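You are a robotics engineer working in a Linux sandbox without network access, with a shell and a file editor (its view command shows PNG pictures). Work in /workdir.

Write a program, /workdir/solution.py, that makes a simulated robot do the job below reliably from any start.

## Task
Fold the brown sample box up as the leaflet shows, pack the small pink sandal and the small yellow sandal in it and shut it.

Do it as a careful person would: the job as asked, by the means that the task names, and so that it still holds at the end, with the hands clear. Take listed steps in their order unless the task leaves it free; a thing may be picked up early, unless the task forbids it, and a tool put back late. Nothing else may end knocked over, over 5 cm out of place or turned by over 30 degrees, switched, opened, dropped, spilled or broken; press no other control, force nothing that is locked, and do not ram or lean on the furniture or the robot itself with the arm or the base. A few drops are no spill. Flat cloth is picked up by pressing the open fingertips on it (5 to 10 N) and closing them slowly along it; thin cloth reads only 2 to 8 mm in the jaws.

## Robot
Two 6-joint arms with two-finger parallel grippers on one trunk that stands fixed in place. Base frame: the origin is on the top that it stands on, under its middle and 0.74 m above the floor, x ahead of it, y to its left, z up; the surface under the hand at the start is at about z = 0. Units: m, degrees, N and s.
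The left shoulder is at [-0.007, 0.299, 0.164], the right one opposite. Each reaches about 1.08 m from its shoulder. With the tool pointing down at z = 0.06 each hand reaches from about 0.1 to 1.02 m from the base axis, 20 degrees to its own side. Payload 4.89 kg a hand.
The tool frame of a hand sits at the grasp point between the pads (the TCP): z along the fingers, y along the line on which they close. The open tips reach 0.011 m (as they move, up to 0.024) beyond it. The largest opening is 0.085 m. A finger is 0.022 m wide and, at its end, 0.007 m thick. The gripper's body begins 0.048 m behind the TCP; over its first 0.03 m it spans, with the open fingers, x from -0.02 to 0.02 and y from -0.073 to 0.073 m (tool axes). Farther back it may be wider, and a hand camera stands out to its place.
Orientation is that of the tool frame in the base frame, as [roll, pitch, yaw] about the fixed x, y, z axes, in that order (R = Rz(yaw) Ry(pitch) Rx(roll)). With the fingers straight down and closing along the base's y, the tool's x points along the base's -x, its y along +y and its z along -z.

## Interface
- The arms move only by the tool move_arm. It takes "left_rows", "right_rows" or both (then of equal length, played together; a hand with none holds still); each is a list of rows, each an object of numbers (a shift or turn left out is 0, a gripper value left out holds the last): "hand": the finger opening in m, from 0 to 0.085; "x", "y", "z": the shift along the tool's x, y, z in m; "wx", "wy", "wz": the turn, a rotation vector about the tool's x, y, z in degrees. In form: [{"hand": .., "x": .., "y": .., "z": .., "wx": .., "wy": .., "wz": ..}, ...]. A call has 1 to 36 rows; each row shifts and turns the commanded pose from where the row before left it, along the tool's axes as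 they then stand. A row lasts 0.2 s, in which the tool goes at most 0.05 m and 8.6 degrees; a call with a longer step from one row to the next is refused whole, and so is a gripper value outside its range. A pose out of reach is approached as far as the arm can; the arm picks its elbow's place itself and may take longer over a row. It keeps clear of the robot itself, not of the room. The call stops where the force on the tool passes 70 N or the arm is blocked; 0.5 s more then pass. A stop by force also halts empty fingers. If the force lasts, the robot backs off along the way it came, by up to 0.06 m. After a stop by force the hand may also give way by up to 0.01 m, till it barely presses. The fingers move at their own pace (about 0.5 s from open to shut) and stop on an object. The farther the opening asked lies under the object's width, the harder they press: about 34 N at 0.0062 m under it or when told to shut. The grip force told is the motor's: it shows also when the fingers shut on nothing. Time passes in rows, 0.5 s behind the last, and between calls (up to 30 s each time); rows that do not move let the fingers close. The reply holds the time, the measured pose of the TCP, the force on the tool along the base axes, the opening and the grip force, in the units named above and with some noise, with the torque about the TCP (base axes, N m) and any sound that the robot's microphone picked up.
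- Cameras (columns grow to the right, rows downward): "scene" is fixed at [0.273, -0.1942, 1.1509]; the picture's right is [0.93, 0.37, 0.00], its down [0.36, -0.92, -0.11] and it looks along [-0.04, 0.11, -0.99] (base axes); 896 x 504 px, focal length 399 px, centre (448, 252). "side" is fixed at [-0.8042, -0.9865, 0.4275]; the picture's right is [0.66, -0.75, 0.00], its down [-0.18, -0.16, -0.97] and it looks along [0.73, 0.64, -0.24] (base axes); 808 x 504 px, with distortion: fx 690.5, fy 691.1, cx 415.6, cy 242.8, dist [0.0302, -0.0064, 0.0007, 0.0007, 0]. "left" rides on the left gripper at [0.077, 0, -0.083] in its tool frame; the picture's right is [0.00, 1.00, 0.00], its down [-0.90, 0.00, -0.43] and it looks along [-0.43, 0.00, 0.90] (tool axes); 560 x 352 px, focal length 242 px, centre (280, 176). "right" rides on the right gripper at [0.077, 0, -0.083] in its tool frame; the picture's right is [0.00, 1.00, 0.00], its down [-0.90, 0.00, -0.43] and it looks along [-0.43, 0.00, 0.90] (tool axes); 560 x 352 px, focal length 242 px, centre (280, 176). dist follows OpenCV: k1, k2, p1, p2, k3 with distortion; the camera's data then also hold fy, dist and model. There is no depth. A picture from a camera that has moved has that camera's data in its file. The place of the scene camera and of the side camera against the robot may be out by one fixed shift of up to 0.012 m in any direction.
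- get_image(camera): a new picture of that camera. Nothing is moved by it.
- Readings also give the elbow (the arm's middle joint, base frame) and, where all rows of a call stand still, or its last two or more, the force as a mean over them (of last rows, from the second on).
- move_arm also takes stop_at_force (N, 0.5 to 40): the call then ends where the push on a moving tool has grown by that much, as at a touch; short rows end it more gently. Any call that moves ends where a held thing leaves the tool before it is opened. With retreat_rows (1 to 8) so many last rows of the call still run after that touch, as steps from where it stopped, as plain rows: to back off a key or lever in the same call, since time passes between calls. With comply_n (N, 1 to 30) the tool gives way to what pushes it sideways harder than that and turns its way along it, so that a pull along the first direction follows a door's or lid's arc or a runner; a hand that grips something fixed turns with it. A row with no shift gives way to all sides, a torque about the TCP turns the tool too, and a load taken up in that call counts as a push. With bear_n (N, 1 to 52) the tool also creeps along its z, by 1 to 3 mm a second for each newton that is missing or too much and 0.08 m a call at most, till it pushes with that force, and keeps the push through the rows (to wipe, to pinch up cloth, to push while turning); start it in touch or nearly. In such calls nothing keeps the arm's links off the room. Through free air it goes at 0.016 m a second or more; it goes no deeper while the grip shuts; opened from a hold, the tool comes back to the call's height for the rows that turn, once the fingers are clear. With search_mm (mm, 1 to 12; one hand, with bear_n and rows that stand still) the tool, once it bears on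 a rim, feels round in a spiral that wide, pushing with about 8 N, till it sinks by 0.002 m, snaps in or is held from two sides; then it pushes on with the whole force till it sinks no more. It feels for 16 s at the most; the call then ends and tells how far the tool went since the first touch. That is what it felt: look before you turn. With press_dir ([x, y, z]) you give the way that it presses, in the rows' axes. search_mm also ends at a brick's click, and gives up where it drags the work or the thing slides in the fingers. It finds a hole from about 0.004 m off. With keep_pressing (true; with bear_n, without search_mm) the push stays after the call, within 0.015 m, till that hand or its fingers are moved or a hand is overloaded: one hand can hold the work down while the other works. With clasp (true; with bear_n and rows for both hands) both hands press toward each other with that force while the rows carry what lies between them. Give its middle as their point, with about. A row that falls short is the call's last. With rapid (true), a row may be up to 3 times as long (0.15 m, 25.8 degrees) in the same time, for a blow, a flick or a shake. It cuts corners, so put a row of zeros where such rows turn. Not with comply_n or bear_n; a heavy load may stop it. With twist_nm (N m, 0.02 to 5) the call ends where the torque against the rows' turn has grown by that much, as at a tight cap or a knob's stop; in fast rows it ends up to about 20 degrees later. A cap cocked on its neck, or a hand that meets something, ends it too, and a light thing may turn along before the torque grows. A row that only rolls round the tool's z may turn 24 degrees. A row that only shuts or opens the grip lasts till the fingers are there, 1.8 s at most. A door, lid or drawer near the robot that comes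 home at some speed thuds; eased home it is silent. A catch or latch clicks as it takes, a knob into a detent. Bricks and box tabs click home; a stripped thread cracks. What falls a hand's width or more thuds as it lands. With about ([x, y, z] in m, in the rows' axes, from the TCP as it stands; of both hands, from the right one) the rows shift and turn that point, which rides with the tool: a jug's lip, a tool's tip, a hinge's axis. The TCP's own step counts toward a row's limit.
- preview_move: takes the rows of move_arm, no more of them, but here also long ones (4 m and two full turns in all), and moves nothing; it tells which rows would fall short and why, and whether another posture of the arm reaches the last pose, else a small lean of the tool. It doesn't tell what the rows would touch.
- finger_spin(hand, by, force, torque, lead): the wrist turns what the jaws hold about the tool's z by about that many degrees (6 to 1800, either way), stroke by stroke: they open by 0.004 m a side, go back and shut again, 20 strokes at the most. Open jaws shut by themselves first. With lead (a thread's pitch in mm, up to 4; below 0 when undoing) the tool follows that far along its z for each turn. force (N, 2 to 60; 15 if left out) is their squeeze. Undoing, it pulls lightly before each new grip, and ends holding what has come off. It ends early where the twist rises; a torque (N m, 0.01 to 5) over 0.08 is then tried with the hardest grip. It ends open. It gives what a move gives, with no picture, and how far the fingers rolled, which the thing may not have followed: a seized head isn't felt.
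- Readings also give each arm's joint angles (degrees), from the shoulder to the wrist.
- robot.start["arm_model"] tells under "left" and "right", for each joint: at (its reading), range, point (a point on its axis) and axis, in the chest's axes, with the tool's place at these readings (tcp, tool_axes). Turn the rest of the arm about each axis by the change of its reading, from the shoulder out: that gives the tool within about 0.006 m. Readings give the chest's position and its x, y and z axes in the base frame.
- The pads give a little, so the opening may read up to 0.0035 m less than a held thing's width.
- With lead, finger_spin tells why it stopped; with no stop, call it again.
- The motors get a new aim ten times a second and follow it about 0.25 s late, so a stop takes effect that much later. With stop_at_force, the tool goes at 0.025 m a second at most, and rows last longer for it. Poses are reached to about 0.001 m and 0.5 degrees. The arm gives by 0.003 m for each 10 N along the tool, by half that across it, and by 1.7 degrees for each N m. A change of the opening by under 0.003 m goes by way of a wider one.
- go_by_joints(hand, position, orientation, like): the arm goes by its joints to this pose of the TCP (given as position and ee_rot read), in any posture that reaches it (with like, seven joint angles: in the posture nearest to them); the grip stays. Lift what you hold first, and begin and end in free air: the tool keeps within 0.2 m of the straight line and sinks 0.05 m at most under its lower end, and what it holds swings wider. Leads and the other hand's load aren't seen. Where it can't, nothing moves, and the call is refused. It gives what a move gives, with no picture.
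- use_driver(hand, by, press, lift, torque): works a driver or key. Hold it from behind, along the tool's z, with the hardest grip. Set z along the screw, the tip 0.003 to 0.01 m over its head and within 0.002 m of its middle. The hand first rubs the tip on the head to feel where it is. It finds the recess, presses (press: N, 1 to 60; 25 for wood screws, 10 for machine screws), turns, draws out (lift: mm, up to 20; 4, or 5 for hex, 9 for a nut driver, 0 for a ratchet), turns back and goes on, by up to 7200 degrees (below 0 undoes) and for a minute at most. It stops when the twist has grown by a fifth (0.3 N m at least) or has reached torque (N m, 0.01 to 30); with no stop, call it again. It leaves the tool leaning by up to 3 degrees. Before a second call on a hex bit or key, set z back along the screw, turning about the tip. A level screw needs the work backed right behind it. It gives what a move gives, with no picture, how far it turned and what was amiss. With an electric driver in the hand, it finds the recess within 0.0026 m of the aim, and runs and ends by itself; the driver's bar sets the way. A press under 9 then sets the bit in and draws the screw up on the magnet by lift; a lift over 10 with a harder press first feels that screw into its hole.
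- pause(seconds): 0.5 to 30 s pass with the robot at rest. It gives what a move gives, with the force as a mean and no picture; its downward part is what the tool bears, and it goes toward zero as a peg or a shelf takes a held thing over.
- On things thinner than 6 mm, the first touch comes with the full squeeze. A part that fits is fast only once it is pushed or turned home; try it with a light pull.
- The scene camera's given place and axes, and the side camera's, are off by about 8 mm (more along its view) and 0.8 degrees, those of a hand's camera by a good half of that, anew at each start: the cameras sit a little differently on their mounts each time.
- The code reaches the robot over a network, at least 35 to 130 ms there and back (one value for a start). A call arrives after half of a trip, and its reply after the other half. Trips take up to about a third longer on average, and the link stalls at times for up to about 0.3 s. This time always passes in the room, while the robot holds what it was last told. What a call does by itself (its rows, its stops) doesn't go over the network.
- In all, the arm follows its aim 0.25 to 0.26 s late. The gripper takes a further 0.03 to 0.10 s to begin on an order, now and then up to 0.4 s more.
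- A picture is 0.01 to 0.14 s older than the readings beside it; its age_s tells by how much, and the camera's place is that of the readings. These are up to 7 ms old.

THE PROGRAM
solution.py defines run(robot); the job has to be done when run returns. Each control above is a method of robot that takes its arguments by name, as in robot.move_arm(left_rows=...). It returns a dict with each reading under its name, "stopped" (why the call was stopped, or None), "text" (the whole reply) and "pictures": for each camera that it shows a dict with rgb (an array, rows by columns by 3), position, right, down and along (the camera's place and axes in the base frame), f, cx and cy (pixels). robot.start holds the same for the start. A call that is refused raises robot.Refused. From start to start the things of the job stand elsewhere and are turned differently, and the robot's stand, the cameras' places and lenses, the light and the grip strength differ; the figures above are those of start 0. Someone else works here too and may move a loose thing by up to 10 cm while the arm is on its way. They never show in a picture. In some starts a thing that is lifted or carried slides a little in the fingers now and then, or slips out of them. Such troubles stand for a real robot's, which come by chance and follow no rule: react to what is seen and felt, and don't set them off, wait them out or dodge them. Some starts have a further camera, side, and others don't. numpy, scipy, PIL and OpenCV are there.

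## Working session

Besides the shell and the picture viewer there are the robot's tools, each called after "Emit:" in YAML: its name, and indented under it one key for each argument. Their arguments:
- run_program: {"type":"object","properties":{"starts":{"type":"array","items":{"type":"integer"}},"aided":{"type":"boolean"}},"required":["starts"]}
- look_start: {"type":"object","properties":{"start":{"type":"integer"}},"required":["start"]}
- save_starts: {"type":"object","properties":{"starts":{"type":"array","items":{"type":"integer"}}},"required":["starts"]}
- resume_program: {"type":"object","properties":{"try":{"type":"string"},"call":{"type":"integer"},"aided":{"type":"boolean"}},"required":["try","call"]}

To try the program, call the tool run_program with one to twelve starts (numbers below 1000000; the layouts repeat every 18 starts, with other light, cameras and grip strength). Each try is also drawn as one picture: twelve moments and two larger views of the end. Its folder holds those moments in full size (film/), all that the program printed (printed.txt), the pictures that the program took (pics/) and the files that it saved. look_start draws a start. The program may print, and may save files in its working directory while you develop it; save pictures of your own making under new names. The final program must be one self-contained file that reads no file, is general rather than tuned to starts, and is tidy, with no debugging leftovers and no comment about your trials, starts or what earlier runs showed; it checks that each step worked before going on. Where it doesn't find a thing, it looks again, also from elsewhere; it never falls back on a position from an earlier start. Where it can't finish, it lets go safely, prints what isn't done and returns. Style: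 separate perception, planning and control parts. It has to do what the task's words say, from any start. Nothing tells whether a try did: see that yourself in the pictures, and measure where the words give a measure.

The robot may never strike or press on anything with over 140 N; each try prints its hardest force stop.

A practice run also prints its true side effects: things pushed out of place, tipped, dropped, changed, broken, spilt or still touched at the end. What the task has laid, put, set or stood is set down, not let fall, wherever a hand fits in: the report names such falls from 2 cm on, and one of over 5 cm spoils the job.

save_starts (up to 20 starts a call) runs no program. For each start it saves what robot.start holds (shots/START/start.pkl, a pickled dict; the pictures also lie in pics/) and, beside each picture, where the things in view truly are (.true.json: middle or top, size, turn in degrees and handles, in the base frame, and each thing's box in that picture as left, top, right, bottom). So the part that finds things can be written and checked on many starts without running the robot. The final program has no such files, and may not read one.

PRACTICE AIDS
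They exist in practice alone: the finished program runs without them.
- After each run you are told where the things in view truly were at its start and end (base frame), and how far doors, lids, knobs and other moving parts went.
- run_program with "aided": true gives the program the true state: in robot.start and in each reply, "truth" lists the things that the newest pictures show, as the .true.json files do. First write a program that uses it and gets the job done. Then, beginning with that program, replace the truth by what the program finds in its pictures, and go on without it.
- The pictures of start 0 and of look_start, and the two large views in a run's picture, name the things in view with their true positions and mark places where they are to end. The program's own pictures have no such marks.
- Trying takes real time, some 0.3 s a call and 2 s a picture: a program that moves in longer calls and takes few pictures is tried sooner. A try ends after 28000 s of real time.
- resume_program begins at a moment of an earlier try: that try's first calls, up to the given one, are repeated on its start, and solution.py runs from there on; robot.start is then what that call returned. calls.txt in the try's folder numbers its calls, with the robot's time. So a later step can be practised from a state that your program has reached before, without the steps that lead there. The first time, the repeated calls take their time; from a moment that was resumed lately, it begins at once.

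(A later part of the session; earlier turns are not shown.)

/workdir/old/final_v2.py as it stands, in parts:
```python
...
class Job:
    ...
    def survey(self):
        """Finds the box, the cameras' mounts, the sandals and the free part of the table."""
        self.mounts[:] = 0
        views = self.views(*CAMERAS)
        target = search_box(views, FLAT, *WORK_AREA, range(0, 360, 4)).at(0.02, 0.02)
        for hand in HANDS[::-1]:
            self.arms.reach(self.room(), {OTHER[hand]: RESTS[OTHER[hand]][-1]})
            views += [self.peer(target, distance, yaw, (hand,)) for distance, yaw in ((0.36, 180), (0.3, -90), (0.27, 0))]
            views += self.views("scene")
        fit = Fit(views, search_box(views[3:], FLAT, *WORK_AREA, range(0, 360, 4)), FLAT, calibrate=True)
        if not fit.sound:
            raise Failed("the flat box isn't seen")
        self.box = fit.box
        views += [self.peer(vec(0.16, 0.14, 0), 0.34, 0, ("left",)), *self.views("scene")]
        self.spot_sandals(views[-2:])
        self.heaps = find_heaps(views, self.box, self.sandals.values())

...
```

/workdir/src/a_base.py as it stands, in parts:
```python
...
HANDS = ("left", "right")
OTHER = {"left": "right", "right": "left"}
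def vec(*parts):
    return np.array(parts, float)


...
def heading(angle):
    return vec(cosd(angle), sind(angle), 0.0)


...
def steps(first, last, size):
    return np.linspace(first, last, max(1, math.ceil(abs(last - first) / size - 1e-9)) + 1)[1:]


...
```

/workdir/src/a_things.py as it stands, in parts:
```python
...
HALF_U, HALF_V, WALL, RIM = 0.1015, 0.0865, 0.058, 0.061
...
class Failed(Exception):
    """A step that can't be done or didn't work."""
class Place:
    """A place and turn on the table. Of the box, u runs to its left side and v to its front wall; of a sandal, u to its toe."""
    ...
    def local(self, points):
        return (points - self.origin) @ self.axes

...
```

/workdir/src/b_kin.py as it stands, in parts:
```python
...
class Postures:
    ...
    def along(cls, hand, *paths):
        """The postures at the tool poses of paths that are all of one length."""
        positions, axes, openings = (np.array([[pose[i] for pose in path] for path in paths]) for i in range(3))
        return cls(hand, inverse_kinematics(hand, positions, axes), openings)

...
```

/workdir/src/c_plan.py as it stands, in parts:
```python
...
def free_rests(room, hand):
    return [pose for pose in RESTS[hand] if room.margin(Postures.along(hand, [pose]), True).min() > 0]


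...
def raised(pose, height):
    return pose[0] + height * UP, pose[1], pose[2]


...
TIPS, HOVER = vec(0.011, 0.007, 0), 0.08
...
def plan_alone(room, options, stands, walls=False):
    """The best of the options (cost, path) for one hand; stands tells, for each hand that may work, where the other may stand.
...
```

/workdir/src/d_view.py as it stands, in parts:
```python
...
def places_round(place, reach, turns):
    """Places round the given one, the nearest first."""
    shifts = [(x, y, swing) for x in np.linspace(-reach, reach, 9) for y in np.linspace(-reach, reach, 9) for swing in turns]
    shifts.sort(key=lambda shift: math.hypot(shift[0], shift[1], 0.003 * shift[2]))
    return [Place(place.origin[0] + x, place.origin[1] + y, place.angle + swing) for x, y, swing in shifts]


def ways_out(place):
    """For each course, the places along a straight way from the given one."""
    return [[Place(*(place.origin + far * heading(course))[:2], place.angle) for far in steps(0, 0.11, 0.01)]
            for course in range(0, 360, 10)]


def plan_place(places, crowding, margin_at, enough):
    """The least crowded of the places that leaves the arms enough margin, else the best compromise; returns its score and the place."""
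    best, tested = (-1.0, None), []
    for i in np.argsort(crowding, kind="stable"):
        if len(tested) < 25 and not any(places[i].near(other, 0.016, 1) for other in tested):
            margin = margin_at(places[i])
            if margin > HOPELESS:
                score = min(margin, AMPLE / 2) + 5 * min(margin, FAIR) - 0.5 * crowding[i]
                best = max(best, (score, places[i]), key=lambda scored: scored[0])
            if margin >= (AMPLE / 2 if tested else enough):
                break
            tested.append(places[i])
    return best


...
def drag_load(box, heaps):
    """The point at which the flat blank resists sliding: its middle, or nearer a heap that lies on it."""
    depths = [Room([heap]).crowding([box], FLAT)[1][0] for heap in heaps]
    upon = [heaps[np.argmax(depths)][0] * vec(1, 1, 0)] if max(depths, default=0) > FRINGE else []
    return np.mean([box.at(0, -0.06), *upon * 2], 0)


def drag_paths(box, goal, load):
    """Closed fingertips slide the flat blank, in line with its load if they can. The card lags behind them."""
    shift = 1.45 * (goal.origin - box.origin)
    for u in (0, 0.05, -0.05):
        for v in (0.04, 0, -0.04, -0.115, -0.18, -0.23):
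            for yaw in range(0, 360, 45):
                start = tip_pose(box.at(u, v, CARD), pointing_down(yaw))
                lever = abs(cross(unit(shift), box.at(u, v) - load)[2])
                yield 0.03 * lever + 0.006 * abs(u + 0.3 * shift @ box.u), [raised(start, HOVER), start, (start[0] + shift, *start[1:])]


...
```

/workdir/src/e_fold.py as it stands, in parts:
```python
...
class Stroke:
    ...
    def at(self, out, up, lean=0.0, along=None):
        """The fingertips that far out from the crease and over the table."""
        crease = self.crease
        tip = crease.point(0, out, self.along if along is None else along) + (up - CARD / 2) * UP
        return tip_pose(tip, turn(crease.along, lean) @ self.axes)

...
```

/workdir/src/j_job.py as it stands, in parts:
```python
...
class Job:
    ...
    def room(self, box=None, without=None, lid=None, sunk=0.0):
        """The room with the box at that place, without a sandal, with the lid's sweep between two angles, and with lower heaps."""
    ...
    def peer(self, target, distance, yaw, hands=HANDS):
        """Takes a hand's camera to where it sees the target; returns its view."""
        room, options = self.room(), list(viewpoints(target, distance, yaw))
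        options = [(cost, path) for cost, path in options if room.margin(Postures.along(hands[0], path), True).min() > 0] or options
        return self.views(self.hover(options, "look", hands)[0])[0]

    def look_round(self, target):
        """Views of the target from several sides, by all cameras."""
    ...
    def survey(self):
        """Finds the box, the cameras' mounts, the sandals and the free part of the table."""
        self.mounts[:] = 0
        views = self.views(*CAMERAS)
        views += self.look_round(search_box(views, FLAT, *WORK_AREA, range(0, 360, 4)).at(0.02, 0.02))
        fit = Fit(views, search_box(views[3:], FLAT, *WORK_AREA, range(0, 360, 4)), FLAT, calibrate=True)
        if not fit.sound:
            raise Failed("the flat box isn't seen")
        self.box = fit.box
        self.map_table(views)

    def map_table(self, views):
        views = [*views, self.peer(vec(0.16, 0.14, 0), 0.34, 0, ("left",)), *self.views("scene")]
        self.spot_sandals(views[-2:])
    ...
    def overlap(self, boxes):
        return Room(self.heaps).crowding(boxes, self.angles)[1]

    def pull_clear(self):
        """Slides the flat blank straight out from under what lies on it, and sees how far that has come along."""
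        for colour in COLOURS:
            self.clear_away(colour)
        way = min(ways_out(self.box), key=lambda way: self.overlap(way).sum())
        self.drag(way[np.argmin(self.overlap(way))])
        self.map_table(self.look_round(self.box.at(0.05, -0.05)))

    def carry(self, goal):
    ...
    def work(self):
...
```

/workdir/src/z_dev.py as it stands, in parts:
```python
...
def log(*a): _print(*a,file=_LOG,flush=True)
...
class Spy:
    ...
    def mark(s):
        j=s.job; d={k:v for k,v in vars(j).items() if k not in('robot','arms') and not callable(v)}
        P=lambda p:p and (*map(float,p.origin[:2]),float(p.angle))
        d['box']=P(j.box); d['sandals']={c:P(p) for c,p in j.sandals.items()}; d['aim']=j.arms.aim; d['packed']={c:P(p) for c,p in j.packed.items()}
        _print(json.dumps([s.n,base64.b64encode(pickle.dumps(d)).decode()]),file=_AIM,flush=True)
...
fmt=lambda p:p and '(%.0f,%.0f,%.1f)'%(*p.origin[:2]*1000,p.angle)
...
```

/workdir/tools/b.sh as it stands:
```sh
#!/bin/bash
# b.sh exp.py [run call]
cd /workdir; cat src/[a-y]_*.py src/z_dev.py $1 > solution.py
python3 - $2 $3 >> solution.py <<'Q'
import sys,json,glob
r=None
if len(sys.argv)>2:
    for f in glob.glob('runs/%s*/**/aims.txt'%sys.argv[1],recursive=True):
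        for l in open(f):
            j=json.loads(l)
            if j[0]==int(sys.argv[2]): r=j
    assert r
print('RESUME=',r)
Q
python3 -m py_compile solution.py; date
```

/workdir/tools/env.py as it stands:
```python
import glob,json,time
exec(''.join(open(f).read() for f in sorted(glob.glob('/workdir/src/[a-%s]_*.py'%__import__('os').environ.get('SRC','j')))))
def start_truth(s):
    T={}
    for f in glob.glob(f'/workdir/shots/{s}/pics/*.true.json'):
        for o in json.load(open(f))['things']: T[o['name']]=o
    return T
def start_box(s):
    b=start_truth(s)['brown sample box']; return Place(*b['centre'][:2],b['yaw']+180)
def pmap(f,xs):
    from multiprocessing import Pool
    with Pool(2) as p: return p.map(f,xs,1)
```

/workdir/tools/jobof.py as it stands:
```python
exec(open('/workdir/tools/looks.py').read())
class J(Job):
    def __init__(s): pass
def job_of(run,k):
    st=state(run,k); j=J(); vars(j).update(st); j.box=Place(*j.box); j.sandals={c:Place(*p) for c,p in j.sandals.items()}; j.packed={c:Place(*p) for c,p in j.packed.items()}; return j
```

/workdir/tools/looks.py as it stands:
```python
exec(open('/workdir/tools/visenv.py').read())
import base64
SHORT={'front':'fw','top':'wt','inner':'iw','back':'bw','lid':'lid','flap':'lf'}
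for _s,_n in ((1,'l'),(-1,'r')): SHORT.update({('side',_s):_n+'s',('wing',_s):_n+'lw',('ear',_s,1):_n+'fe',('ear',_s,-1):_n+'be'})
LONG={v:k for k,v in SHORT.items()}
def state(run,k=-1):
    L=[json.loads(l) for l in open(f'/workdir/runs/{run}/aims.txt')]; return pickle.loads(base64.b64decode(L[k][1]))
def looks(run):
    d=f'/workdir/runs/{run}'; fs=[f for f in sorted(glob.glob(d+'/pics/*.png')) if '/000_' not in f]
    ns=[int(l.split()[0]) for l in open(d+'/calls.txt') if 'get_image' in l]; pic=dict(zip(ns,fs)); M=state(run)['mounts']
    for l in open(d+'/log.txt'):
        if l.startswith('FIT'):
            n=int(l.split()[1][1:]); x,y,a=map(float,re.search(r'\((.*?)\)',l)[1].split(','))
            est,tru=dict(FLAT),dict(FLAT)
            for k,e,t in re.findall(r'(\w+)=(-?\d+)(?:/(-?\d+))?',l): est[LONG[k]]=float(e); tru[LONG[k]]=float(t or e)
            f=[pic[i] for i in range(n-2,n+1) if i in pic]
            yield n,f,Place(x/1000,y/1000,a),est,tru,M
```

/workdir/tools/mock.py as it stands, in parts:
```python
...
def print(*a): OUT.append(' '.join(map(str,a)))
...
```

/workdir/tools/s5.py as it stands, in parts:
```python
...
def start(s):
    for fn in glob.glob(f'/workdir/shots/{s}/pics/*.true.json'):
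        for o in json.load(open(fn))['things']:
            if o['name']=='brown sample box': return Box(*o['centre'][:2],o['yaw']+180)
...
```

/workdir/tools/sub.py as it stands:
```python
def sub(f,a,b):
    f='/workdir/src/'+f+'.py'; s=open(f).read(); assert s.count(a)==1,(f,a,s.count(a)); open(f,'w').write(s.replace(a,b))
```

View /workdir/v/p.png

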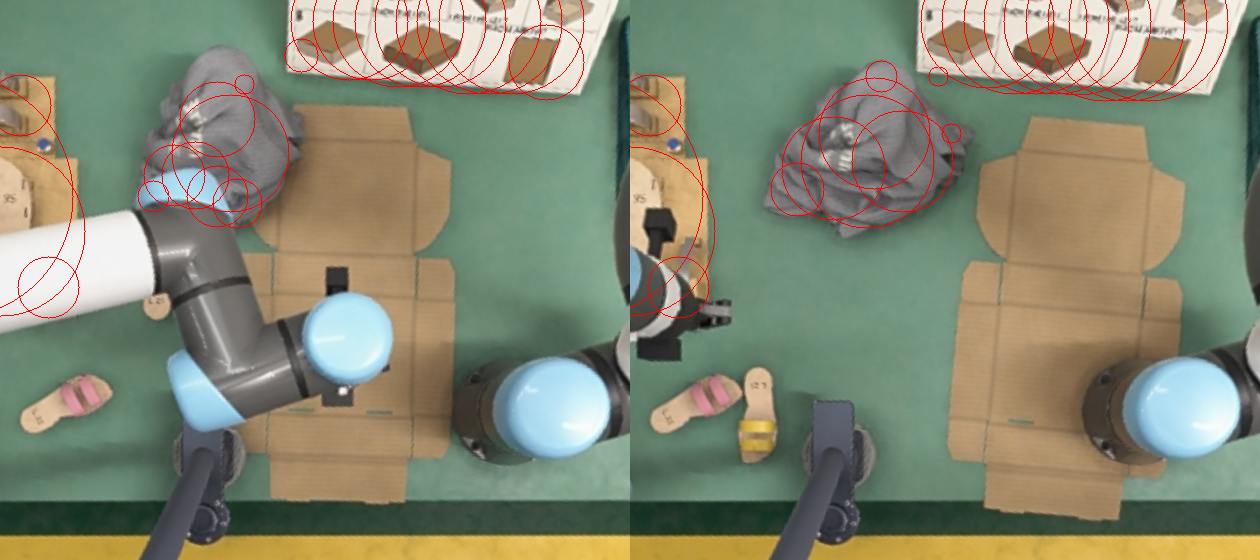

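```bash
cd /workdir && cat src/i_ctrl.py; for r in runs/097_*; do echo $r; grep -B2 -A1 -E "^ #[0-9]+ drag" $r/log.txt | cut -c1-200 | head -12; done
```

```text
# ----------------------------------------------------------------------------------------------
# Control: the arms
# ----------------------------------------------------------------------------------------------

OUT_OF_REACH = "out of reach"


class Arms:
    """Moves the hands along tool poses (position, axes, opening) and keeps track of their aims."""

    def __init__(self, robot):
        self.robot, self.reading = robot, robot.start
        self.aim = {hand: (*self.pose(hand), min(0.085, max(0.0, self.width(hand)))) for hand in HANDS}

    def pose(self, hand):
        return (vec(*self.reading[hand + "_position"]),
                Rotation.from_euler("xyz", self.reading[hand + "_ee_rot"], degrees=True).as_matrix())

    def force(self, hand):
        return vec(*self.reading[hand + "_contact_force"])

    def width(self, hand):
        return self.reading[hand + "_gripper_width"]

    def astray(self, hand, way):
        slack = 0.006 + 0.0005 * np.linalg.norm(self.force(hand)) + 0.02 * way
        return np.linalg.norm(self.pose(hand)[0] - self.aim[hand][0]) > slack

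    @staticmethod
    def between(start, path, step, swing):
        """The path cut into rows."""
        rows = []
        for pose in path:
            twist = Rotation.from_matrix(start[1].T @ pose[1]).as_rotvec()
            count = max(1, math.ceil(np.linalg.norm(pose[0] - start[0]) / step - 1e-9),
                        math.ceil(math.degrees(np.linalg.norm(twist)) / swing - 1e-9))
            rows += [(start[0] + (pose[0] - start[0]) * i / count,
                      start[1] @ Rotation.from_rotvec(twist * i / count).as_matrix(), pose[2])
                     for i in range(1, count + 1)]
            start = pose
        return rows

    def send(self, hand, poses, **options):
        rows, (position, axes, opening) = [], self.aim[hand]
        for pose in poses:
            change = (*(axes.T @ (pose[0] - position)), *Rotation.from_matrix(axes.T @ pose[1]).as_rotvec(degrees=True))
            rows.append(dict(zip(("x", "y", "z", "wx", "wy", "wz"), map(float, change))))
            if abs(pose[2] - opening) > 1e-6:
                rows[-1]["hand"] = float(pose[2])
            position, axes, opening = pose
        self.reading = self.robot.move_arm(**{hand + "_rows": rows}, **options)
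        way = np.linalg.norm(poses[-1][0] - self.aim[hand][0])
        self.aim[hand] = poses[-1]
        stopped, done = self.reading["stopped"], len(poses)
        if stopped:
            self.aim[OTHER[hand]] = (*self.pose(OTHER[hand]), self.aim[OTHER[hand]][2])
            row = re.search(r"row (\d+)", stopped)
            done = min(done, int(row.group(1))) if row else done
        elif OUT_OF_REACH in self.reading["text"]:
            stopped = OUT_OF_REACH
        if stopped or self.astray(hand, way):
            self.aim[hand] = (*self.pose(hand), poses[done - 1][2])
            stopped = stopped or "fell short"
        return stopped, done

    def move(self, hand, *path, step=0.04, swing=7.5, settle=0, **options):
        """Follows the path; returns why it ended early, or None. A card's edge that leaves the pads is no stop."""
        rows, hold = self.between(self.aim[hand], path, step, swing), self.aim[OTHER[hand]]
        rows += [rows[-1]] * settle
        for _ in range(len(rows) // 36 + 12):
            stopped, done = self.send(hand, rows[:36], **options)
            if stopped and "held thing" not in stopped:
                return stopped
            if stopped:
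                self.send(OTHER[hand], [hold])
            rows = self.between(self.aim[hand], rows[done - 1:], step, swing) if stopped else rows[done:]
            if not rows:
                return None
        return "stopped again and again"

    def must(self, hand, *path, **options):
        stopped = self.move(hand, *path, **options)
        if stopped:
            raise Failed(f"the {hand} hand was stopped ({stopped})")

    def push(self, hand, direction, force, shifts):
        """Pushes that way with a steady force while the hand makes the shifts."""
        position, axes, opening = self.aim[hand]
        self.send(hand, [(position + shift, axes, opening) for shift in shifts],
                  bear_n=force, press_dir=[float(part) for part in direction @ axes])
        position, axes = self.pose(hand)
        self.aim[hand] = (position + 0.0004 * force * direction * (not self.reading["stopped"]), axes, opening)

    def settle(self, hand, pose):
        """Goes to a pose in free air and takes the place it reads there as its aim."""
        self.must(hand, pose, settle=2)
        self.aim[hand] = (*self.pose(hand), pose[2])

    def grip(self, hand, opening, settle=2):
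        self.move(hand, (*self.aim[hand][:2], opening), settle=settle)
        return self.width(hand)

    def reach(self, room, goals, load=0.0):
        """Brings the hands through free air to their goals."""
        legs = plan_legs(room, self.aim, {**self.aim, **goals}, load)
        if legs is None:
            raise Failed("no free path for the hands")
        for hand, path in legs:
            self.must(hand, *path, step=0.048, swing=8.3, settle=1)
            self.aim[hand] = (*self.pose(hand), path[-1][2])

    def stands(self, room, hands=HANDS):
        """For each of the hands, where the other one may stand meanwhile."""
        return {hand: [self.aim[OTHER[hand]], *free_rests(room, OTHER[hand])] for hand in hands}

    def bear_down(self, hand, pose, force):
        depth = force / 4500
        for _ in range(4):
            self.must(hand, raised(pose, -depth), step=0.005)
            if self.force(hand)[2] > force - 4:
                return
            depth += (force - self.force(hand)[2]) / 2800
        raise Failed("the card isn't felt under the fingertips")

    def pin(self, hand, pose, force):
        self.must(hand, backed(raised(pose, 0.004), 0.04), raised(pose, 0.004))
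        self.bear_down(hand, pose, force)

    def unpin(self, hand, pose):
        self.must(hand, raised(pose, 0.002), raised(pose, 0.012), backed(raised(pose, 0.012), HOVER - 0.012))

    def let_go(self):
        """Lets go of the card and takes the hands up."""
        for hand in sorted(HANDS, key=lambda hand: -self.pose(hand)[0][2]):
            low = self.aim[hand] = (*self.pose(hand), self.aim[hand][2])
            if low[0][2] > 0.13 and self.width(hand) < low[2] + 0.0015:
                continue
            rise = [raised(low, 0.01), raised(low, max(0.03, 0.15 - low[0][2]))]
            if self.width(hand) < 0.0012:
                self.move(hand, *rise)
                continue
            for opening in (np.clip(self.width(hand) + 0.008, 0.055, 0.085), 0.085):
                self.move(hand, (*low[:2], self.aim[hand][2]), step=0.02)
                self.grip(hand, opening, 3)
                self.move(hand, *[opened(pose, opening) for pose in rise], step=0.02)
                if opening == 0.085 or self.grip(hand, 0.0, 3) < 0.0012:
                    break

runs/097_start114
 #41 pin l 2 [  49 -179   27] F [3 2 8] w0.0 [-1  0] 0  llw=2 
 #42 pin l 1 [  49 -179   27] F [ 3  3 13] w0.0 [-1  0] 0  lf=1 
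 #43 drag l 31 [ -95 -161   27] F [ 5  0 13] w0.0 [-100   12] -2  llw=3 rlw=1 shirt=420,-44 SLOW111
 #44 drag l 5 [   4 -175  142] F [-1  0 -1] w0.0 [ 0 -2] -2  llw=2 
FIT #47 t88 (125,-286,85.9) [-0.4 0.6 5.5] 193 1 [0.6 0.6 0.1]  llw=0/2 0.2s
--
 #73 pin l 2 [  50 -180   27] F [1 0 3] w0.0 [ 0 -1] 0   
 #74 pin l 1 [  50 -180   26] F [-2  1 10] w0.0 [ 0 -1] 0   
 #75 drag l 11 [  16 -156   27] F [ 3 -5 11] w0.0 [-29  17] 0  llw=1 shirt=416,-48 SLOW20
 #76 drag l 5 [  41 -172  141] F [0 0 0] w0.0 [-5  0] 0   
FIT #79 t146 (104,-314,86.2) [0.3 1.8 1.7] 178 4 [0.5 0.5 0.1]   0.2s
runs/097_start24
 #41 pin l 2 [  49 -180   27] F [2 2 7] w0.0 [-1  0] 0  llw=2 
 #42 pin l 1 [  49 -180   27] F [ 4  3 15] w0.0 [-1  0] 0  lf=1 
 #43 drag l 31 [  15 -176   28] F [1 0 4] w0.0 [-23   3] -1  lf=2 lid=2 llw=1 rlw=1 SLOW53 stopped in row 9 (left hand): the force on the tool passed its limit at 70 N (the readings are from after the
 #44 drag l 5 [ 112 -189  147] F [ 1  0 -1] w0.0 [ 76 -11] -1  lf=1 SLOW16
FIT #47 t82 (137,-210,86.8) [0.4 1.0 1.3] 204 1 [0.5 0.5 0.1]   0.5s
--
 #74 pin l 1 [   0 -178   27] F [ 4 -1  8] w0.0 [-1  0] 0   
 #75 pin l 1 [   0 -178   26] F [ 4  1 14] w0.0 [-1  0] 0   
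 #76 drag l 23 [-101 -168   27] F [ 7  1 13] w0.0 [-73   4] -1  shirt=422,-44 SLOW53
 #77 drag l 5 [ -32 -175  139] F [-1  0  0] w0.0 [-3 -5] -1  shirt=422,-42 
FIT #80 t141 (130,-281,86.4) [0.9 -0.2 4.3] 190 1 [0.5 0.5 0.1]   0.3s
--
runs/097_start42
 #41 pin l 2 [   0 -231   27] F [0 1 6] w0.0 [-1 -1] 0  lf=2 llw=2 
 #42 pin l 1 [   0 -231   27] F [ 3  3 15] w0.0 [-1 -1] 0  lf=4 llw=3 
 #43 drag l 29 [-129 -236   27] F [ 6  1 13] w0.0 [-81 -10] -4  lf=1 llw=2 rlw=1 shirt=428,-36 SLOW100
 #44 drag l 5 [ -41 -233  141] F [ 0 -1  0] w0.0 [11 -6] -4   SLOW14
FIT #47 t85 (146,-266,84.6) [-0.2 1.6 4.6] 206 1 [0.5 0.5 0.1]   0.2s
--
 #74 pin l 1 [  50 -179   27] F [0 4 9] w0.0 [-1 -1] -1   
 #75 pin l 1 [  50 -179   26] F [ 2  4 14] w0.0 [-1 -1] -1   
 #76 drag l 14 [  -2 -157   26] F [ 5 -2 13] w0.0 [-43  18] -2  llw=1 
 #77 drag l 5 [  33 -173  142] F [ 1 -1  1] w0.0 [-7  2] -2   
FIT #80 t145 (124,-307,83.3) [0.5 0.5 -4.2] 202 2 [0.5 0.4 0.1]   0.2s
--
runs/097_start6
 #41 pin l 2 [  -2 -231   27] F [0 1 4] w0.2 [ 0 -2] 0  lf=2 llw=2 
 #42 pin l 1 [  -2 -231   27] F [ 0  2 10] w0.2 [ 0 -2] 0  lf=3 
 #43 drag l 26 [ -35 -239   27] F [1 0 2] w0.2 [-22 -10] -2  lf=2 shirt=430,-22 SLOW45 stopped in row 9 (left hand): the force on the tool passed its limit at 70 N (the readings are from after the sto
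 #44 drag l 5 [  45 -224  148] F [ 0 -1 -1] w0.2 [57  8] -2   SLOW12
FIT #47 t81 (149,-210,85.9) [0.0 0.9 1.0] 201 0 [0.5 0.5 0.2]   0.6s
--
 #73 pin l 2 [  51 -179   27] F [0 1 4] w0.2 [ 0 -1] 0   
 #74 pin l 1 [  51 -179   27] F [ 3  2 14] w0.2 [ 0 -1] 0   
 #75 drag l 23 [ -45 -151   27] F [ 5 -1 13] w0.2 [-72  19] 0  lf=1 llw=3 shirt=416,-48 SLOW62
 #76 drag l 5 [  21 -167  141] F [0 0 1] w0.2 [-3  0] 0  llw=2 
FIT #79 t142 (124,-279,85.8) [-0.4 1.3 4.2] 188 2 [0.5 0.4 0.1]  llw=0/2 0.3s
--
runs/097_start60
 #58 pin l 2 [  -2 -230   27] F [ 1 -1  6] w0.0 [0 0] 0  lf=2 llw=2 
 #59 pin l 1 [  -2 -230   27] F [ 3  0 15] w0.0 [1 0] 0  lf=3 llw=3 SLOW7
 #60 drag l 29 [-130 -235   26] F [ 7 -2 14] w0.0 [-81  -8] -3  lf=1 rlw=1 shirt=426,-40 SLOW101
 #61 drag l 5 [ -42 -233  141] F [-1  0  1] w0.0 [10 -5] -3  llw=2 SLOW15
FIT #64 t107 (146,-268,84.9) [-0.1 0.9 4.8] 197 0 [0.4 0.5 0.1]  llw=0/2 0.2s
--
 #90 pin l 2 [  50 -181   27] F [0 2 6] w0.0 [ 0 -1] 0   
 #91 pin l 1 [  50 -181   27] F [ 1  3 11] w0.0 [ 0 -1] 0   
 #92 drag l 14 [  -1 -160   27] F [ 6 -2 14] w0.0 [-44  17] 0  llw=1 shirt=422,-44 SLOW23
 #93 drag l 5 [  35 -174  142] F [ 0 -1  1] w0.0 [-8  0] 0   
FIT #96 t166 (124,-311,84.7) [0.3 0.6 2.4] 211 1 [0.5 0.4 0.1]   0.4s
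--
runs/097_start67
 #49 pin l 2 [ 0 -1 27] F [0 2 4] w0.0 [ 0 -1] 0  fw=1 lfe=2 
 #50 pin l 1 [ 0 -1 27] F [-2  4 15] w0.0 [ 0 -1] 0   
 #51 drag l 20 [-65 -56  27] F [ 2  4 13] w0.0 [-40 -39] 1  lfe=1 SLOW28
 #52 drag l 5 [-20 -17 140] F [-1  0  0] w0.0 [ 6 -1] 1   
FIT #55 t121 (191,-234,2.2) [0.4 0.2 -4.5] 233 38 [0.3 0.5 0.1]   0.2s
--
 #81 pin l 2 [ 50 -40  27] F [-1  2  7] w0.0 [0 0] 0   
 #82 pin l 1 [ 50 -40  27] F [-2  4 14] w0.0 [0 0] 0   
 #83 drag l 10 [ 16 -40  27] F [ 5  1 14] w0.0 [-25  -2] 1   
 #84 drag l 5 [ 39 -40 140] F [0 0 0] w0.0 [-2 -3] 1   
FIT #87 t182 (166,-236,2.6) [1.0 1.0 -3.1] 241 54 [0.3 0.4 0.1] UNSOUND  6.5s
runs/097_start78
 #41 pin l 2 [  50 -181   27] F [ 1 -1  6] w0.2 [0 0] 0  llw=2 
 #42 pin l 1 [  50 -181   27] F [ 1 -1 11] w0.2 [0 0] 0  lf=1 SLOW7
 #43 drag l 29 [  38 -174   27] F [ 0 -1  2] w0.2 [-10   7] 0  shirt=428,-20  stopped in row 5 (left hand): the force on the tool passed its limit at 70 N (the readings are from after the stop); the c
 #44 drag l 5 [ 116 -215  147] F [0 0 0] w0.2 [ 69 -35] 0   
FIT #47 t86 (134,-198,87.8) [-0.2 0.3 0.5] 220 0 [0.7 0.5 0.1]   0.4s
--
 #72 pin l 3 [  49 -174   27] F [0 0 1] w0.2 [ 1 -1] 0  lf=1 
 #73 pin l 2 [  48 -175   27] F [ 1  5 14] w0.2 [ 0 -2] 0  lf=2 llw=3 shirt=430,-20 SLOW10
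 #74 drag l 23 [ -30 -117   27] F [ 6 -3 12] w0.2 [-58  43] -1  lf=1 llw=1 rlw=1 shirt=422,-32 SLOW71
 #75 drag l 5 [  25 -160  137] F [0 0 0] w0.2 [-2 -1] 0  shirt=424,-32 
FIT #78 t145 (90,-254,87.7) [-0.2 -0.1 2.9] 188 6 [0.5 0.4 0.1]   0.2s
--
runs/097_start96
 #42 pin l 1 [   0 -230   27] F [ 0  3 10] w0.0 [1 0] 0  lf=3 llw=3 
 #43 pin l 1 [   0 -231   27] F [ 1  5 14] w0.0 [1 0] 0  lf=4 
 #44 drag l 26 [-115 -236   26] F [ 6  2 13] w0.0 [-72  -9] -4  lf=1 llw=2 shirt=428,-32 SLOW86
 #45 drag l 5 [ -34 -234  141] F [0 0 0] w0.0 [10 -6] -4   SLOW14
FIT #48 t83 (149,-258,84.1) [-0.3 0.1 3.9] 218 0 [0.4 0.5 0.1]   0.2s
--
 #74 pin l 2 [  50 -180   27] F [2 1 8] w0.0 [0 0] 0   
 #75 pin l 1 [  50 -180   27] F [ 4  2 12] w0.0 [0 0] 0   
 #76 drag l 14 [   2 -151   26] F [ 6 -3 14] w0.0 [-40  26] -1  llw=1 
 #77 drag l 5 [  37 -172  140] F [ 0 -1  1] w0.0 [-6  3] -1   
FIT #80 t142 (119,-295,83.1) [0.3 0.2 2.0] 217 6 [0.5 0.4 0.1]   0.2s
--
```

```bash
cd /workdir && cat > /tmp/e.py <<'E'
exec(open('/workdir/tools/sub.py').read())
sub('d_view','''    """For each course, the places along a straight way from the given one."""
    return [[Place(*(place.origin + far * heading(course))[:2], place.angle) for far in steps(0, 0.11, 0.01)]
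            for course in range(0, 360, 10)]''','''    """For each course square to the blank's edges, the places along a straight way from the given one."""
    return [[Place(*(place.origin + far * course)[:2], place.angle) for far in steps(0, 0.11, 0.01)]
            for course in (place.u, -place.u, place.v, -place.v)]''')
sub('d_view','''        if len(tested) < 25 and not any(''','''        if (len(tested) < 25 or best[1] is None) and not any(''')
sub('d_view','''for v in (0.04, 0, -0.04, -0.115, -0.18, -0.23):''','''for v in (0.04, 0, -0.04, -0.07, -0.115, -0.18, -0.23):''')
sub('d_view','''                yield 0.03 * lever + 0.006 * abs(u + 0.3 * shift @ box.u), [raised(start, HOVER), start, (start[0] + shift, *start[1:])]''',
'''                cost = 0.03 * lever + 0.006 * abs(u + 0.3 * shift @ box.u) + 0.01 * (v < -HALF_V)
                yield cost, [raised(start, HOVER), start, (start[0] + shift, *start[1:])]''')
sub('d_view','''"""Closed fingertips slide the flat blank, in line with its load if they can.''','''"""Closed fingertips slide the flat blank, on its base and in line with its load if they can.''')
sub('j_job','''        """Slides the flat blank straight out from under what lies on it, and sees how far that has come along."""''','''        """Slides the flat blank straight out from under what lies on it."""''')
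sub('j_job','''        self.map_table(self.look_round(self.box.at(0.05, -0.05)))
''','')
sub('j_job','''        self.map_table(views)

    def map_table(self, views):
        views = [*views, self.peer(vec(0.16, 0.14, 0), 0.34, 0, ("left",)), *self.views("scene")]''','''        views += [self.peer(vec(0.16, 0.14, 0), 0.34, 0, ("left",)), *self.views("scene")]''')
E
python3 /tmp/e.py; cat > exp/sides.py <<'E'
def main(spy,job):
    old=job.persist
    def p(what,*a):
        if what=="turn an ear in": raise Failed('stop')
        old(what,*a)
    job.persist=p
    od=job.drag
    def d(goal):
        log('DRAG',fmt(job.box),'->',fmt(goal),'overlap',job.overlap([job.box,goal]).round(3)); spy.mark(); od(goal)
        log('CORNERS',spy.T['grey t-shirt'])
    job.drag=d
    job.work()
E
cat tools/visenv.py | head -20
grep -l "STEP pull the blank" runs/*/log.txt | tr '\n' ' '; grep -h -i "hardest" runs/097*/printed.txt
```

```text
import os; os.environ['OPENBLAS_NUM_THREADS']='1'
exec(open('/workdir/tools/env.py').read())
import pickle,sys
np.set_printoptions(suppress=True,linewidth=200,precision=2)
def load(f):
    p=json.load(open(f[:-4]+'.json')); p['rgb']=cv2.imread(f)[...,::-1]; return p
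def views_of(fs,M):
    pics=[load(f) for f in fs]; return [View(f.split('_')[-1][:-4],p,M) for f,p in zip(fs,pics)],pics
def draw(fit,pics,out,cols=3,sc=1.0):
    ims=[]
    for v,p in zip(fit.views,pics):
        im=cv2.resize(np.ascontiguousarray(p['rgb'][...,::-1]),None,fx=2,fy=2,interpolation=cv2.INTER_CUBIC)
        pa,sp,px,n=outline(v,fit.frames(fit.state))
        if len(px):
            o=card_edges(v,px,n,3)
            for q,e in zip(px,o): cv2.circle(im,tuple(np.rint(q*2+0.5).astype(int)),2,(255,0,0) if np.isnan(e) else (255,255,255) if abs(e)<0.7 else (0,0,255),-1)
            if v.camera==0:
                c=np.clip(px.mean(0)*2-(560,352),0,(1792-1120,1008-704)).astype(int); im=im[c[1]:c[1]+704,c[0]:c[0]+1120]
        ims.append(cv2.resize(im[:704,:1120],None,fx=sc/2,fy=sc/2,interpolation=cv2.INTER_AREA))
    while len(ims)%cols: ims.append(0*ims[0])
runs/069_start13/log.txt runs/069_start24/log.txt runs/072_start24/log.txt runs/072_start5/log.txt runs/075_start20/log.txt runs/075_start29/log.txt runs/086_start23/log.txt runs/086_start31/log.txt runs/086_start35/log.txt runs/087_start41/log.txt runs/087_start42/log.txt runs/087_start49/log.txt runs/090_start56/log.txt runs/096_start60/log.txt runs/096_start67/log.txt runs/097_start114/log.txt runs/097_start24/log.txt runs/097_start42/log.txt runs/097_start6/log.txt runs/097_start60/log.txt runs/097_start67/log.txt runs/097_start78/log.txt runs/097_start96/log.txt 
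```

```bash
cd /workdir && cat > /tmp/t.py <<'E'
exec(open('/workdir/tools/jobof.py').read())
for run in '072_start5 075_start20 075_start29 086_start23 086_start31 086_start35 087_start41 087_start42 087_start49 090_start56 096_start67 097_start6 097_start24'.split():
    try: j=job_of(run,1)
    except Exception as e: print(run,e); continue
    ws=ways_out(j.box)
    w=min(ws,key=lambda w:j.overlap(w).sum()); g=w[np.argmin(j.overlap(w))]
    pl=places_round(j.box,0.1,(0,)); g0=pl[np.argmin(j.overlap(pl))]
    f=lambda p:'(%.0f,%.0f,%.0f)'%(*p.origin[:2]*1000,p.angle)
    opts=list(drag_paths(j.box,g,drag_load(j.box,j.heaps))); j.sandals={}; room=j.room()
    r=plan_alone(room,opts,{h:free_rests(room,OTHER[h]) for h in HANDS})
    print(run,f(j.box),j.overlap([j.box]).round(3),'->',f(g),j.overlap([g]).round(3),'old',f(g0),round(r[0],3),r[1] and (r[1][0],j.box.local(opts[r[1][1]][1][1][0])[:2]))
E
python3 /tmp/t.py
```

```text
072_start5 'set' object has no attribute 'items'
075_start20 'set' object has no attribute 'items'
075_start29 'set' object has no attribute 'items'
086_start23 (232,-233,-13) [0.05] -> (164,-218,-13) [-0.] old (182,-258,-13) 0.024 ('left', array([0.05, 0.04]))
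086_start31 (231,-195,1) [0.05] -> (141,-196,1) [-0.] old (156,-220,1) 0.025 ('left', array([0.05, 0.04]))
086_start35 (211,-269,-2) [0.02] -> (181,-268,-2) [-0.] old (186,-269,-2) 0.025 ('left', array([0., 0.]))
087_start41 (234,-233,-13) [0.05] -> (165,-218,-13) [-0.] old (184,-258,-13) 0.023 ('left', array([0.05, 0.04]))
087_start42 (142,-187,88) [0.09] -> (139,-276,88) [-0.] old (92,-262,88) 0.023 ('left', array([ 0.05, -0.07]))
087_start49 (231,-195,1) [0.05] -> (141,-196,1) [-0.] old (156,-220,1) 0.025 ('left', array([0.05, 0.04]))
090_start56 (231,-219,38) [0.03] -> (200,-180,38) [0.] old (181,-194,38) 0.027 ('left', array([0.05, 0.04]))
096_start67 (231,-194,1) [0.06] -> (161,-195,1) [-0.] old (181,-244,1) 0.025 ('left', array([0.05, 0.04]))
097_start6 (142,-188,88) [0.08] -> (139,-278,88) [-0.] old (92,-263,88) 0.023 ('left', array([ 0.05, -0.07]))
097_start24 (142,-187,88) [0.09] -> (138,-287,88) [-0.] old (142,-287,88) 0.019 ('right', array([-0.  , -0.23]))
```

```bash
cd /workdir && tools/b.sh exp/sides.py
```

```text
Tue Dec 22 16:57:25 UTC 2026
```

Emit:
run_program:
  starts: [6,24,42,60,78,96,114,67,59,56]
  aided: true

```text
start 6: the program ran to its end; ended at 224 s after 125 calls; force stops 0; side effects: work shirt was pushed out of place; picture: runs/099_start6/film.png
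truly, at the start (base frame, m): brown sample box middle [0.142, -0.188, 0.002], turned -92.0 degrees; small pink sandal middle [0.073, 0.209, 0.015], turned -63.0 degrees; brown sample box inside top [0.144, -0.188, 0.003], turned -92.0 degrees; small yellow sandal middle [0.262, 0.076, 0.015], turned -1.0 degrees; box leaflet middle [0.627, -0.326, 0.133], turned -95.0 degrees; grey t-shirt middle [0.43, -0.019, 0.048]; brown sample box right lid wing middle [0.368, -0.315, 0.003], turned to -0.0 degrees (shut 90.0, open 0.0); brown sample box lid flap middle [0.474, -0.198, 0.005], turned to -0.0 degrees (shut 90.0, open 0.0); brown sample box left lid wing middle [0.376, -0.075, 0.003], turned to 0.0 degrees (shut 90.0, open 0.0); brown sample box lid middle [0.368, -0.195, 0.003], turned to 0.3 degrees (shut 90.0, open 0.0); jewel stud middle [0.438, 0.234, 0.022], turned 0.0 degrees; brown sample box right back ear middle [0.25, -0.322, 0.002], turned to 0.0 degrees (shut 90.0, open 0.0); folded teal t-shirt middle [0.467, -0.724, 0.029], turned -89.0 degrees; low glitter strap middle [0.524, 0.302, 0.025], turned 0.0 degrees; tall silver strap middle [0.47, 0.302, 0.034], turned 0.0 degrees; folded teal t-shirt middle [0.484, -0.719, 0.009], turned -91.0 degrees
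truly, at the end (base frame, m): brown sample box middle [0.203, -0.137, 0.002], turned -151.0 degrees; small pink sandal middle [0.073, 0.209, 0.015], turned -63.0 degrees; brown sample box inside top [0.204, -0.139, 0.003], turned -151.0 degrees; small yellow sandal middle [0.058, 0.12, 0.015], turned 180.0 degrees; brown sample box left front ear middle [0.258, 0.014, 0.029], turned to -38.4 degrees (shut 90.0, open 0.0); brown sample box right front ear middle [0.045, -0.104, 0.029], turned to -39.7 degrees (shut 90.0, open 0.0); brown sample box left side middle [0.294, -0.087, 0.031], turned to 86.3 degrees (shut 90.0, open 0.0); brown sample box right side middle [0.113, -0.187, 0.031], turned to 87.0 degrees (shut 90.0, open 0.0); brown sample box front wall middle [0.147, -0.036, 0.002], turned to 0.1 degrees (shut 90.0, open 0.0); brown sample box wall top middle [0.132, -0.008, 0.002], turned to 0.0 degrees (shut 90.0, open 0.0); brown sample box inner wall middle [0.116, 0.02, 0.002], turned to 0.0 degrees (shut 90.0, open 0.0); brown sample box right back ear middle [0.148, -0.289, 0.029], turned to -39.7 degrees (shut 90.0, open 0.0); brown sample box left back ear middle [0.36, -0.173, 0.029], turned to -34.7 degrees (shut 90.0, open 0.0); grey t-shirt middle [0.425, -0.095, 0.035]; brown sample box back wall middle [0.259, -0.239, 0.002], turned to 0.1 degrees (shut 90.0, open 0.0); bent shank middle [0.257, 0.212, 0.035], turned 0.0 degrees
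truly, parts that move: brown sample box right lid wing turns from 90 (shut) to 0 (open) degrees: -0 at the start, -0 to -0 on the way, -0 at the end; brown sample box lid flap turns from 90 (shut) to 0 (open) degrees: -0 at the start, -0 to -0 on the way, -0 at the end; brown sample box left lid wing turns from 90 (shut) to 0 (open) degrees: 0 at the start, 0 to 1.1 on the way, 1.1 at the end; brown sample box lid turns from 90 (shut) to 0 (open) degrees: 0.3 at the start, 0.1 to 0.4 on the way, 0.1 at the end; brown sample box right back ear turns from 90 (shut) to 0 (open) degrees: 0 at the start, -78.9 to 0.2 on the way, -39.7 at the end; brown sample box front wall turns from 90 (shut) to 0 (open) degrees: -0 at the start, -0 to 0.1 on the way, 0.1 at the end; brown sample box left side turns from 90 (shut) to 0 (open) degrees: -0 at the start, -0 to 161.4 on the way, 86.3 at the end; brown sample box left front ear turns from 90 (shut) to 0 (open) degrees: -0 at the start, -78.8 to -0 on the way, -38.4 at the end

start 24: the program ran to its end; ended at 221 s after 125 calls; force stops 0; side effects: none; picture: runs/099_start24/film.png
truly, at the start (base frame, m): brown sample box middle [0.142, -0.188, 0.002], turned -92.0 degrees; small pink sandal middle [0.073, 0.209, 0.015], turned -63.0 degrees; brown sample box inside top [0.144, -0.188, 0.003], turned -92.0 degrees; small yellow sandal middle [0.262, 0.076, 0.015], turned -1.0 degrees; grey t-shirt middle [0.43, -0.019, 0.048]; brown sample box left lid wing middle [0.376, -0.075, 0.003], turned to 0.0 degrees (shut 90.0, open 0.0); jewel stud middle [0.438, 0.234, 0.022], turned 0.0 degrees; box leaflet middle [0.627, -0.326, 0.133], turned -95.0 degrees; brown sample box lid flap middle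 [0.474, -0.198, 0.005], turned to -0.0 degrees (shut 90.0, open 0.0); low glitter strap middle [0.524, 0.302, 0.025], turned 0.0 degrees; tall silver strap middle [0.47, 0.302, 0.034], turned 0.0 degrees; folded teal t-shirt middle [0.467, -0.724, 0.029], turned -89.0 degrees; folded teal t-shirt middle [0.484, -0.719, 0.009], turned -91.0 degrees; brown sample box lid middle [0.368, -0.195, 0.003], turned to 0.3 degrees (shut 90.0, open 0.0); brown sample box left back ear middle [0.259, -0.061, 0.002], turned to -0.0 degrees (shut 90.0, open 0.0); bent shank middle [0.257, 0.212, 0.035], turned 0.0 degrees
truly, at the end (base frame, m): brown sample box middle [0.204, -0.136, 0.002], turned -151.0 degrees; small pink sandal middle [0.073, 0.209, 0.015], turned -63.0 degrees; brown sample box inside top [0.205, -0.138, 0.003], turned -151.0 degrees; small yellow sandal middle [0.06, 0.121, 0.015], turned -179.0 degrees; brown sample box left front ear middle [0.26, 0.015, 0.029], turned to -38.9 degrees (shut 90.0, open 0.0); brown sample box right front ear middle [0.046, -0.101, 0.029], turned to -39.5 degrees (shut 90.0, open 0.0); brown sample box left side middle [0.295, -0.087, 0.031], turned to 85.8 degrees (shut 90.0, open 0.0); brown sample box right side middle [0.113, -0.186, 0.031], turned to 86.5 degrees (shut 90.0, open 0.0); brown sample box front wall middle [0.148, -0.034, 0.002], turned to 0.1 degrees (shut 90.0, open 0.0); brown sample box wall top middle [0.133, -0.006, 0.002], turned to 0.0 degrees (shut 90.0, open 0.0); brown sample box inner wall middle [0.118, 0.022, 0.002], turned to -0.0 degrees (shut 90.0, open 0.0); grey t-shirt middle [0.417, -0.037, 0.044]; brown sample box right back ear middle [0.147, -0.287, 0.029], turned to -39.5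 degrees (shut 90.0, open 0.0); brown sample box left back ear middle [0.362, -0.171, 0.029], turned to -38.9 degrees (shut 90.0, open 0.0); bent shank middle [0.257, 0.212, 0.035], turned 0.0 degrees; brown sample box back wall middle [0.259, -0.238, 0.002], turned to -0.0 degrees (shut 90.0, open 0.0)
truly, parts that move: brown sample box left lid wing turns from 90 (shut) to 0 (open) degrees: 0 at the start, 0 to 1.4 on the way, 1.4 at the end; brown sample box lid flap turns from 90 (shut) to 0 (open) degrees: -0 at the start, -0 to -0 on the way, -0 at the end; brown sample box lid turns from 90 (shut) to 0 (open) degrees: 0.3 at the start, -0.4 to 0.5 on the way, -0.3 at the end; brown sample box left back ear turns from 90 (shut) to 0 (open) degrees: -0 at the start, -78.8 to 0.2 on the way, -38.9 at the end; brown sample box front wall turns from 90 (shut) to 0 (open) degrees: -0 at the start, -0 to 0.1 on the way, 0.1 at the end; brown sample box wall top turns from 90 (shut) to 0 (open) degrees: 0 at the start, 0 to 0 on the way, 0 at the end; brown sample box left side turns from 90 (shut) to 0 (open) degrees: -0 at the start, -0 to 161.7 on the way, 85.8 at the end; brown sample box left front ear turns from 90 (shut) to 0 (open) degrees: -0 at the start, -78.8 to -0 on the way, -38.9 at the end

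start 42: the program ran to its end; ended at 226 s after 134 calls; force stops 1, the hardest at 70 N; side effects: work shirt was pushed out of place; picture: runs/099_start42/film.png
truly, at the start (base frame, m): brown sample box middle [0.142, -0.188, 0.002], turned -92.0 degrees; small pink sandal middle [0.073, 0.209, 0.015], turned -63.0 degrees; brown sample box inside top [0.144, -0.188, 0.003], turned -92.0 degrees; small yellow sandal middle [0.262, 0.076, 0.015], turned -1.0 degrees; box leaflet middle [0.627, -0.326, 0.133], turned -95.0 degrees; grey t-shirt middle [0.43, -0.019, 0.048]; folded teal t-shirt middle [0.467, -0.724, 0.029], turned -89.0 degrees; brown sample box right lid wing middle [0.368, -0.315, 0.003], turned to -0.0 degrees (shut 90.0, open 0.0); folded teal t-shirt middle [0.484, -0.719, 0.009], turned -91.0 degrees; brown sample box left lid wing middle [0.376, -0.075, 0.003], turned to 0.0 degrees (shut 90.0, open 0.0); brown sample box lid flap middle [0.474, -0.198, 0.005], turned to -0.0 degrees (shut 90.0, open 0.0); jewel stud middle [0.438, 0.234, 0.022], turned 0.0 degrees; brown sample box lid middle [0.368, -0.195, 0.003], turned to 0.3 degrees (shut 90.0, open 0.0); low glitter strap middle [0.524, 0.302, 0.025], turned 0.0 degrees; tall silver strap middle [0.47, 0.302, 0.034], turned 0.0 degrees; brown sample box right back ear middle [0.25, -0.322, 0.002], turned to 0.0 degrees (shut 90.0, open 0.0)
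truly, at the end (base frame, m): brown sample box middle [0.203, -0.135, 0.002], turned -152.0 degrees; small pink sandal middle [0.073, 0.209, 0.015], turned -63.0 degrees; brown sample box inside top [0.204, -0.137, 0.003], turned -152.0 degrees; small yellow sandal middle [0.057, 0.12, 0.015], turned -180.0 degrees; brown sample box left front ear middle [0.26, 0.016, 0.029], turned to -39.0 degrees (shut 90.0, open 0.0); brown sample box right front ear middle [0.046, -0.1, 0.029], turned to -39.3 degrees (shut 90.0, open 0.0); brown sample box left side middle [0.294, -0.086, 0.031], turned to 86.8 degrees (shut 90.0, open 0.0); brown sample box right side middle [0.112, -0.184, 0.031], turned to 86.4 degrees (shut 90.0, open 0.0); brown sample box front wall middle [0.148, -0.033, 0.002], turned to 0.1 degrees (shut 90.0, open 0.0); brown sample box wall top middle [0.133, -0.005, 0.002], turned to -0.0 degrees (shut 90.0, open 0.0); brown sample box inner wall middle [0.118, 0.023, 0.002], turned to -0.0 degrees (shut 90.0, open 0.0); brown sample box right back ear middle [0.146, -0.286, 0.029], turned to -39.3 degrees (shut 90.0, open 0.0); brown sample box left back ear middle [0.36, -0.172, 0.03], turned to -36.2 degrees (shut 90.0, open 0.0); grey t-shirt middle [0.427, -0.096, 0.036]; brown sample box back wall middle [0.258, -0.237, 0.002], turned to 0.1 degrees (shut 90.0, open 0.0); bent shank middle [0.257, 0.212, 0.035], turned 0.0 degrees
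truly, parts that move: brown sample box right lid wing turns from 90 (shut) to 0 (open) degrees: -0 at the start, -0 to -0 on the way, -0 at the end; brown sample box left lid wing turns from 90 (shut) to 0 (open) degrees: 0 at the start, 0 to 1 on the way, 1 at the end; brown sample box lid flap turns from 90 (shut) to 0 (open) degrees: -0 at the start, -0 to -0 on the way, 0 at the end; brown sample box lid turns from 90 (shut) to 0 (open) degrees: 0.3 at the start, 0.2 to 0.3 on the way, 0.2 at the end; brown sample box right back ear turns from 90 (shut) to 0 (open) degrees: 0 at the start, -78.9 to 0.2 on the way, -39.3 at the end; brown sample box front wall turns from 90 (shut) to 0 (open) degrees: -0 at the start, -0 to 0.1 on the way, 0.1 at the end; brown sample box left side turns from 90 (shut) to 0 (open) degrees: -0 at the start, -0 to 161.8 on the way, 86.8 at the end; brown sample box wall top turns from 90 (shut) to 0 (open) degrees: 0 at the start, 0 to 0 on the way, -0 at the end

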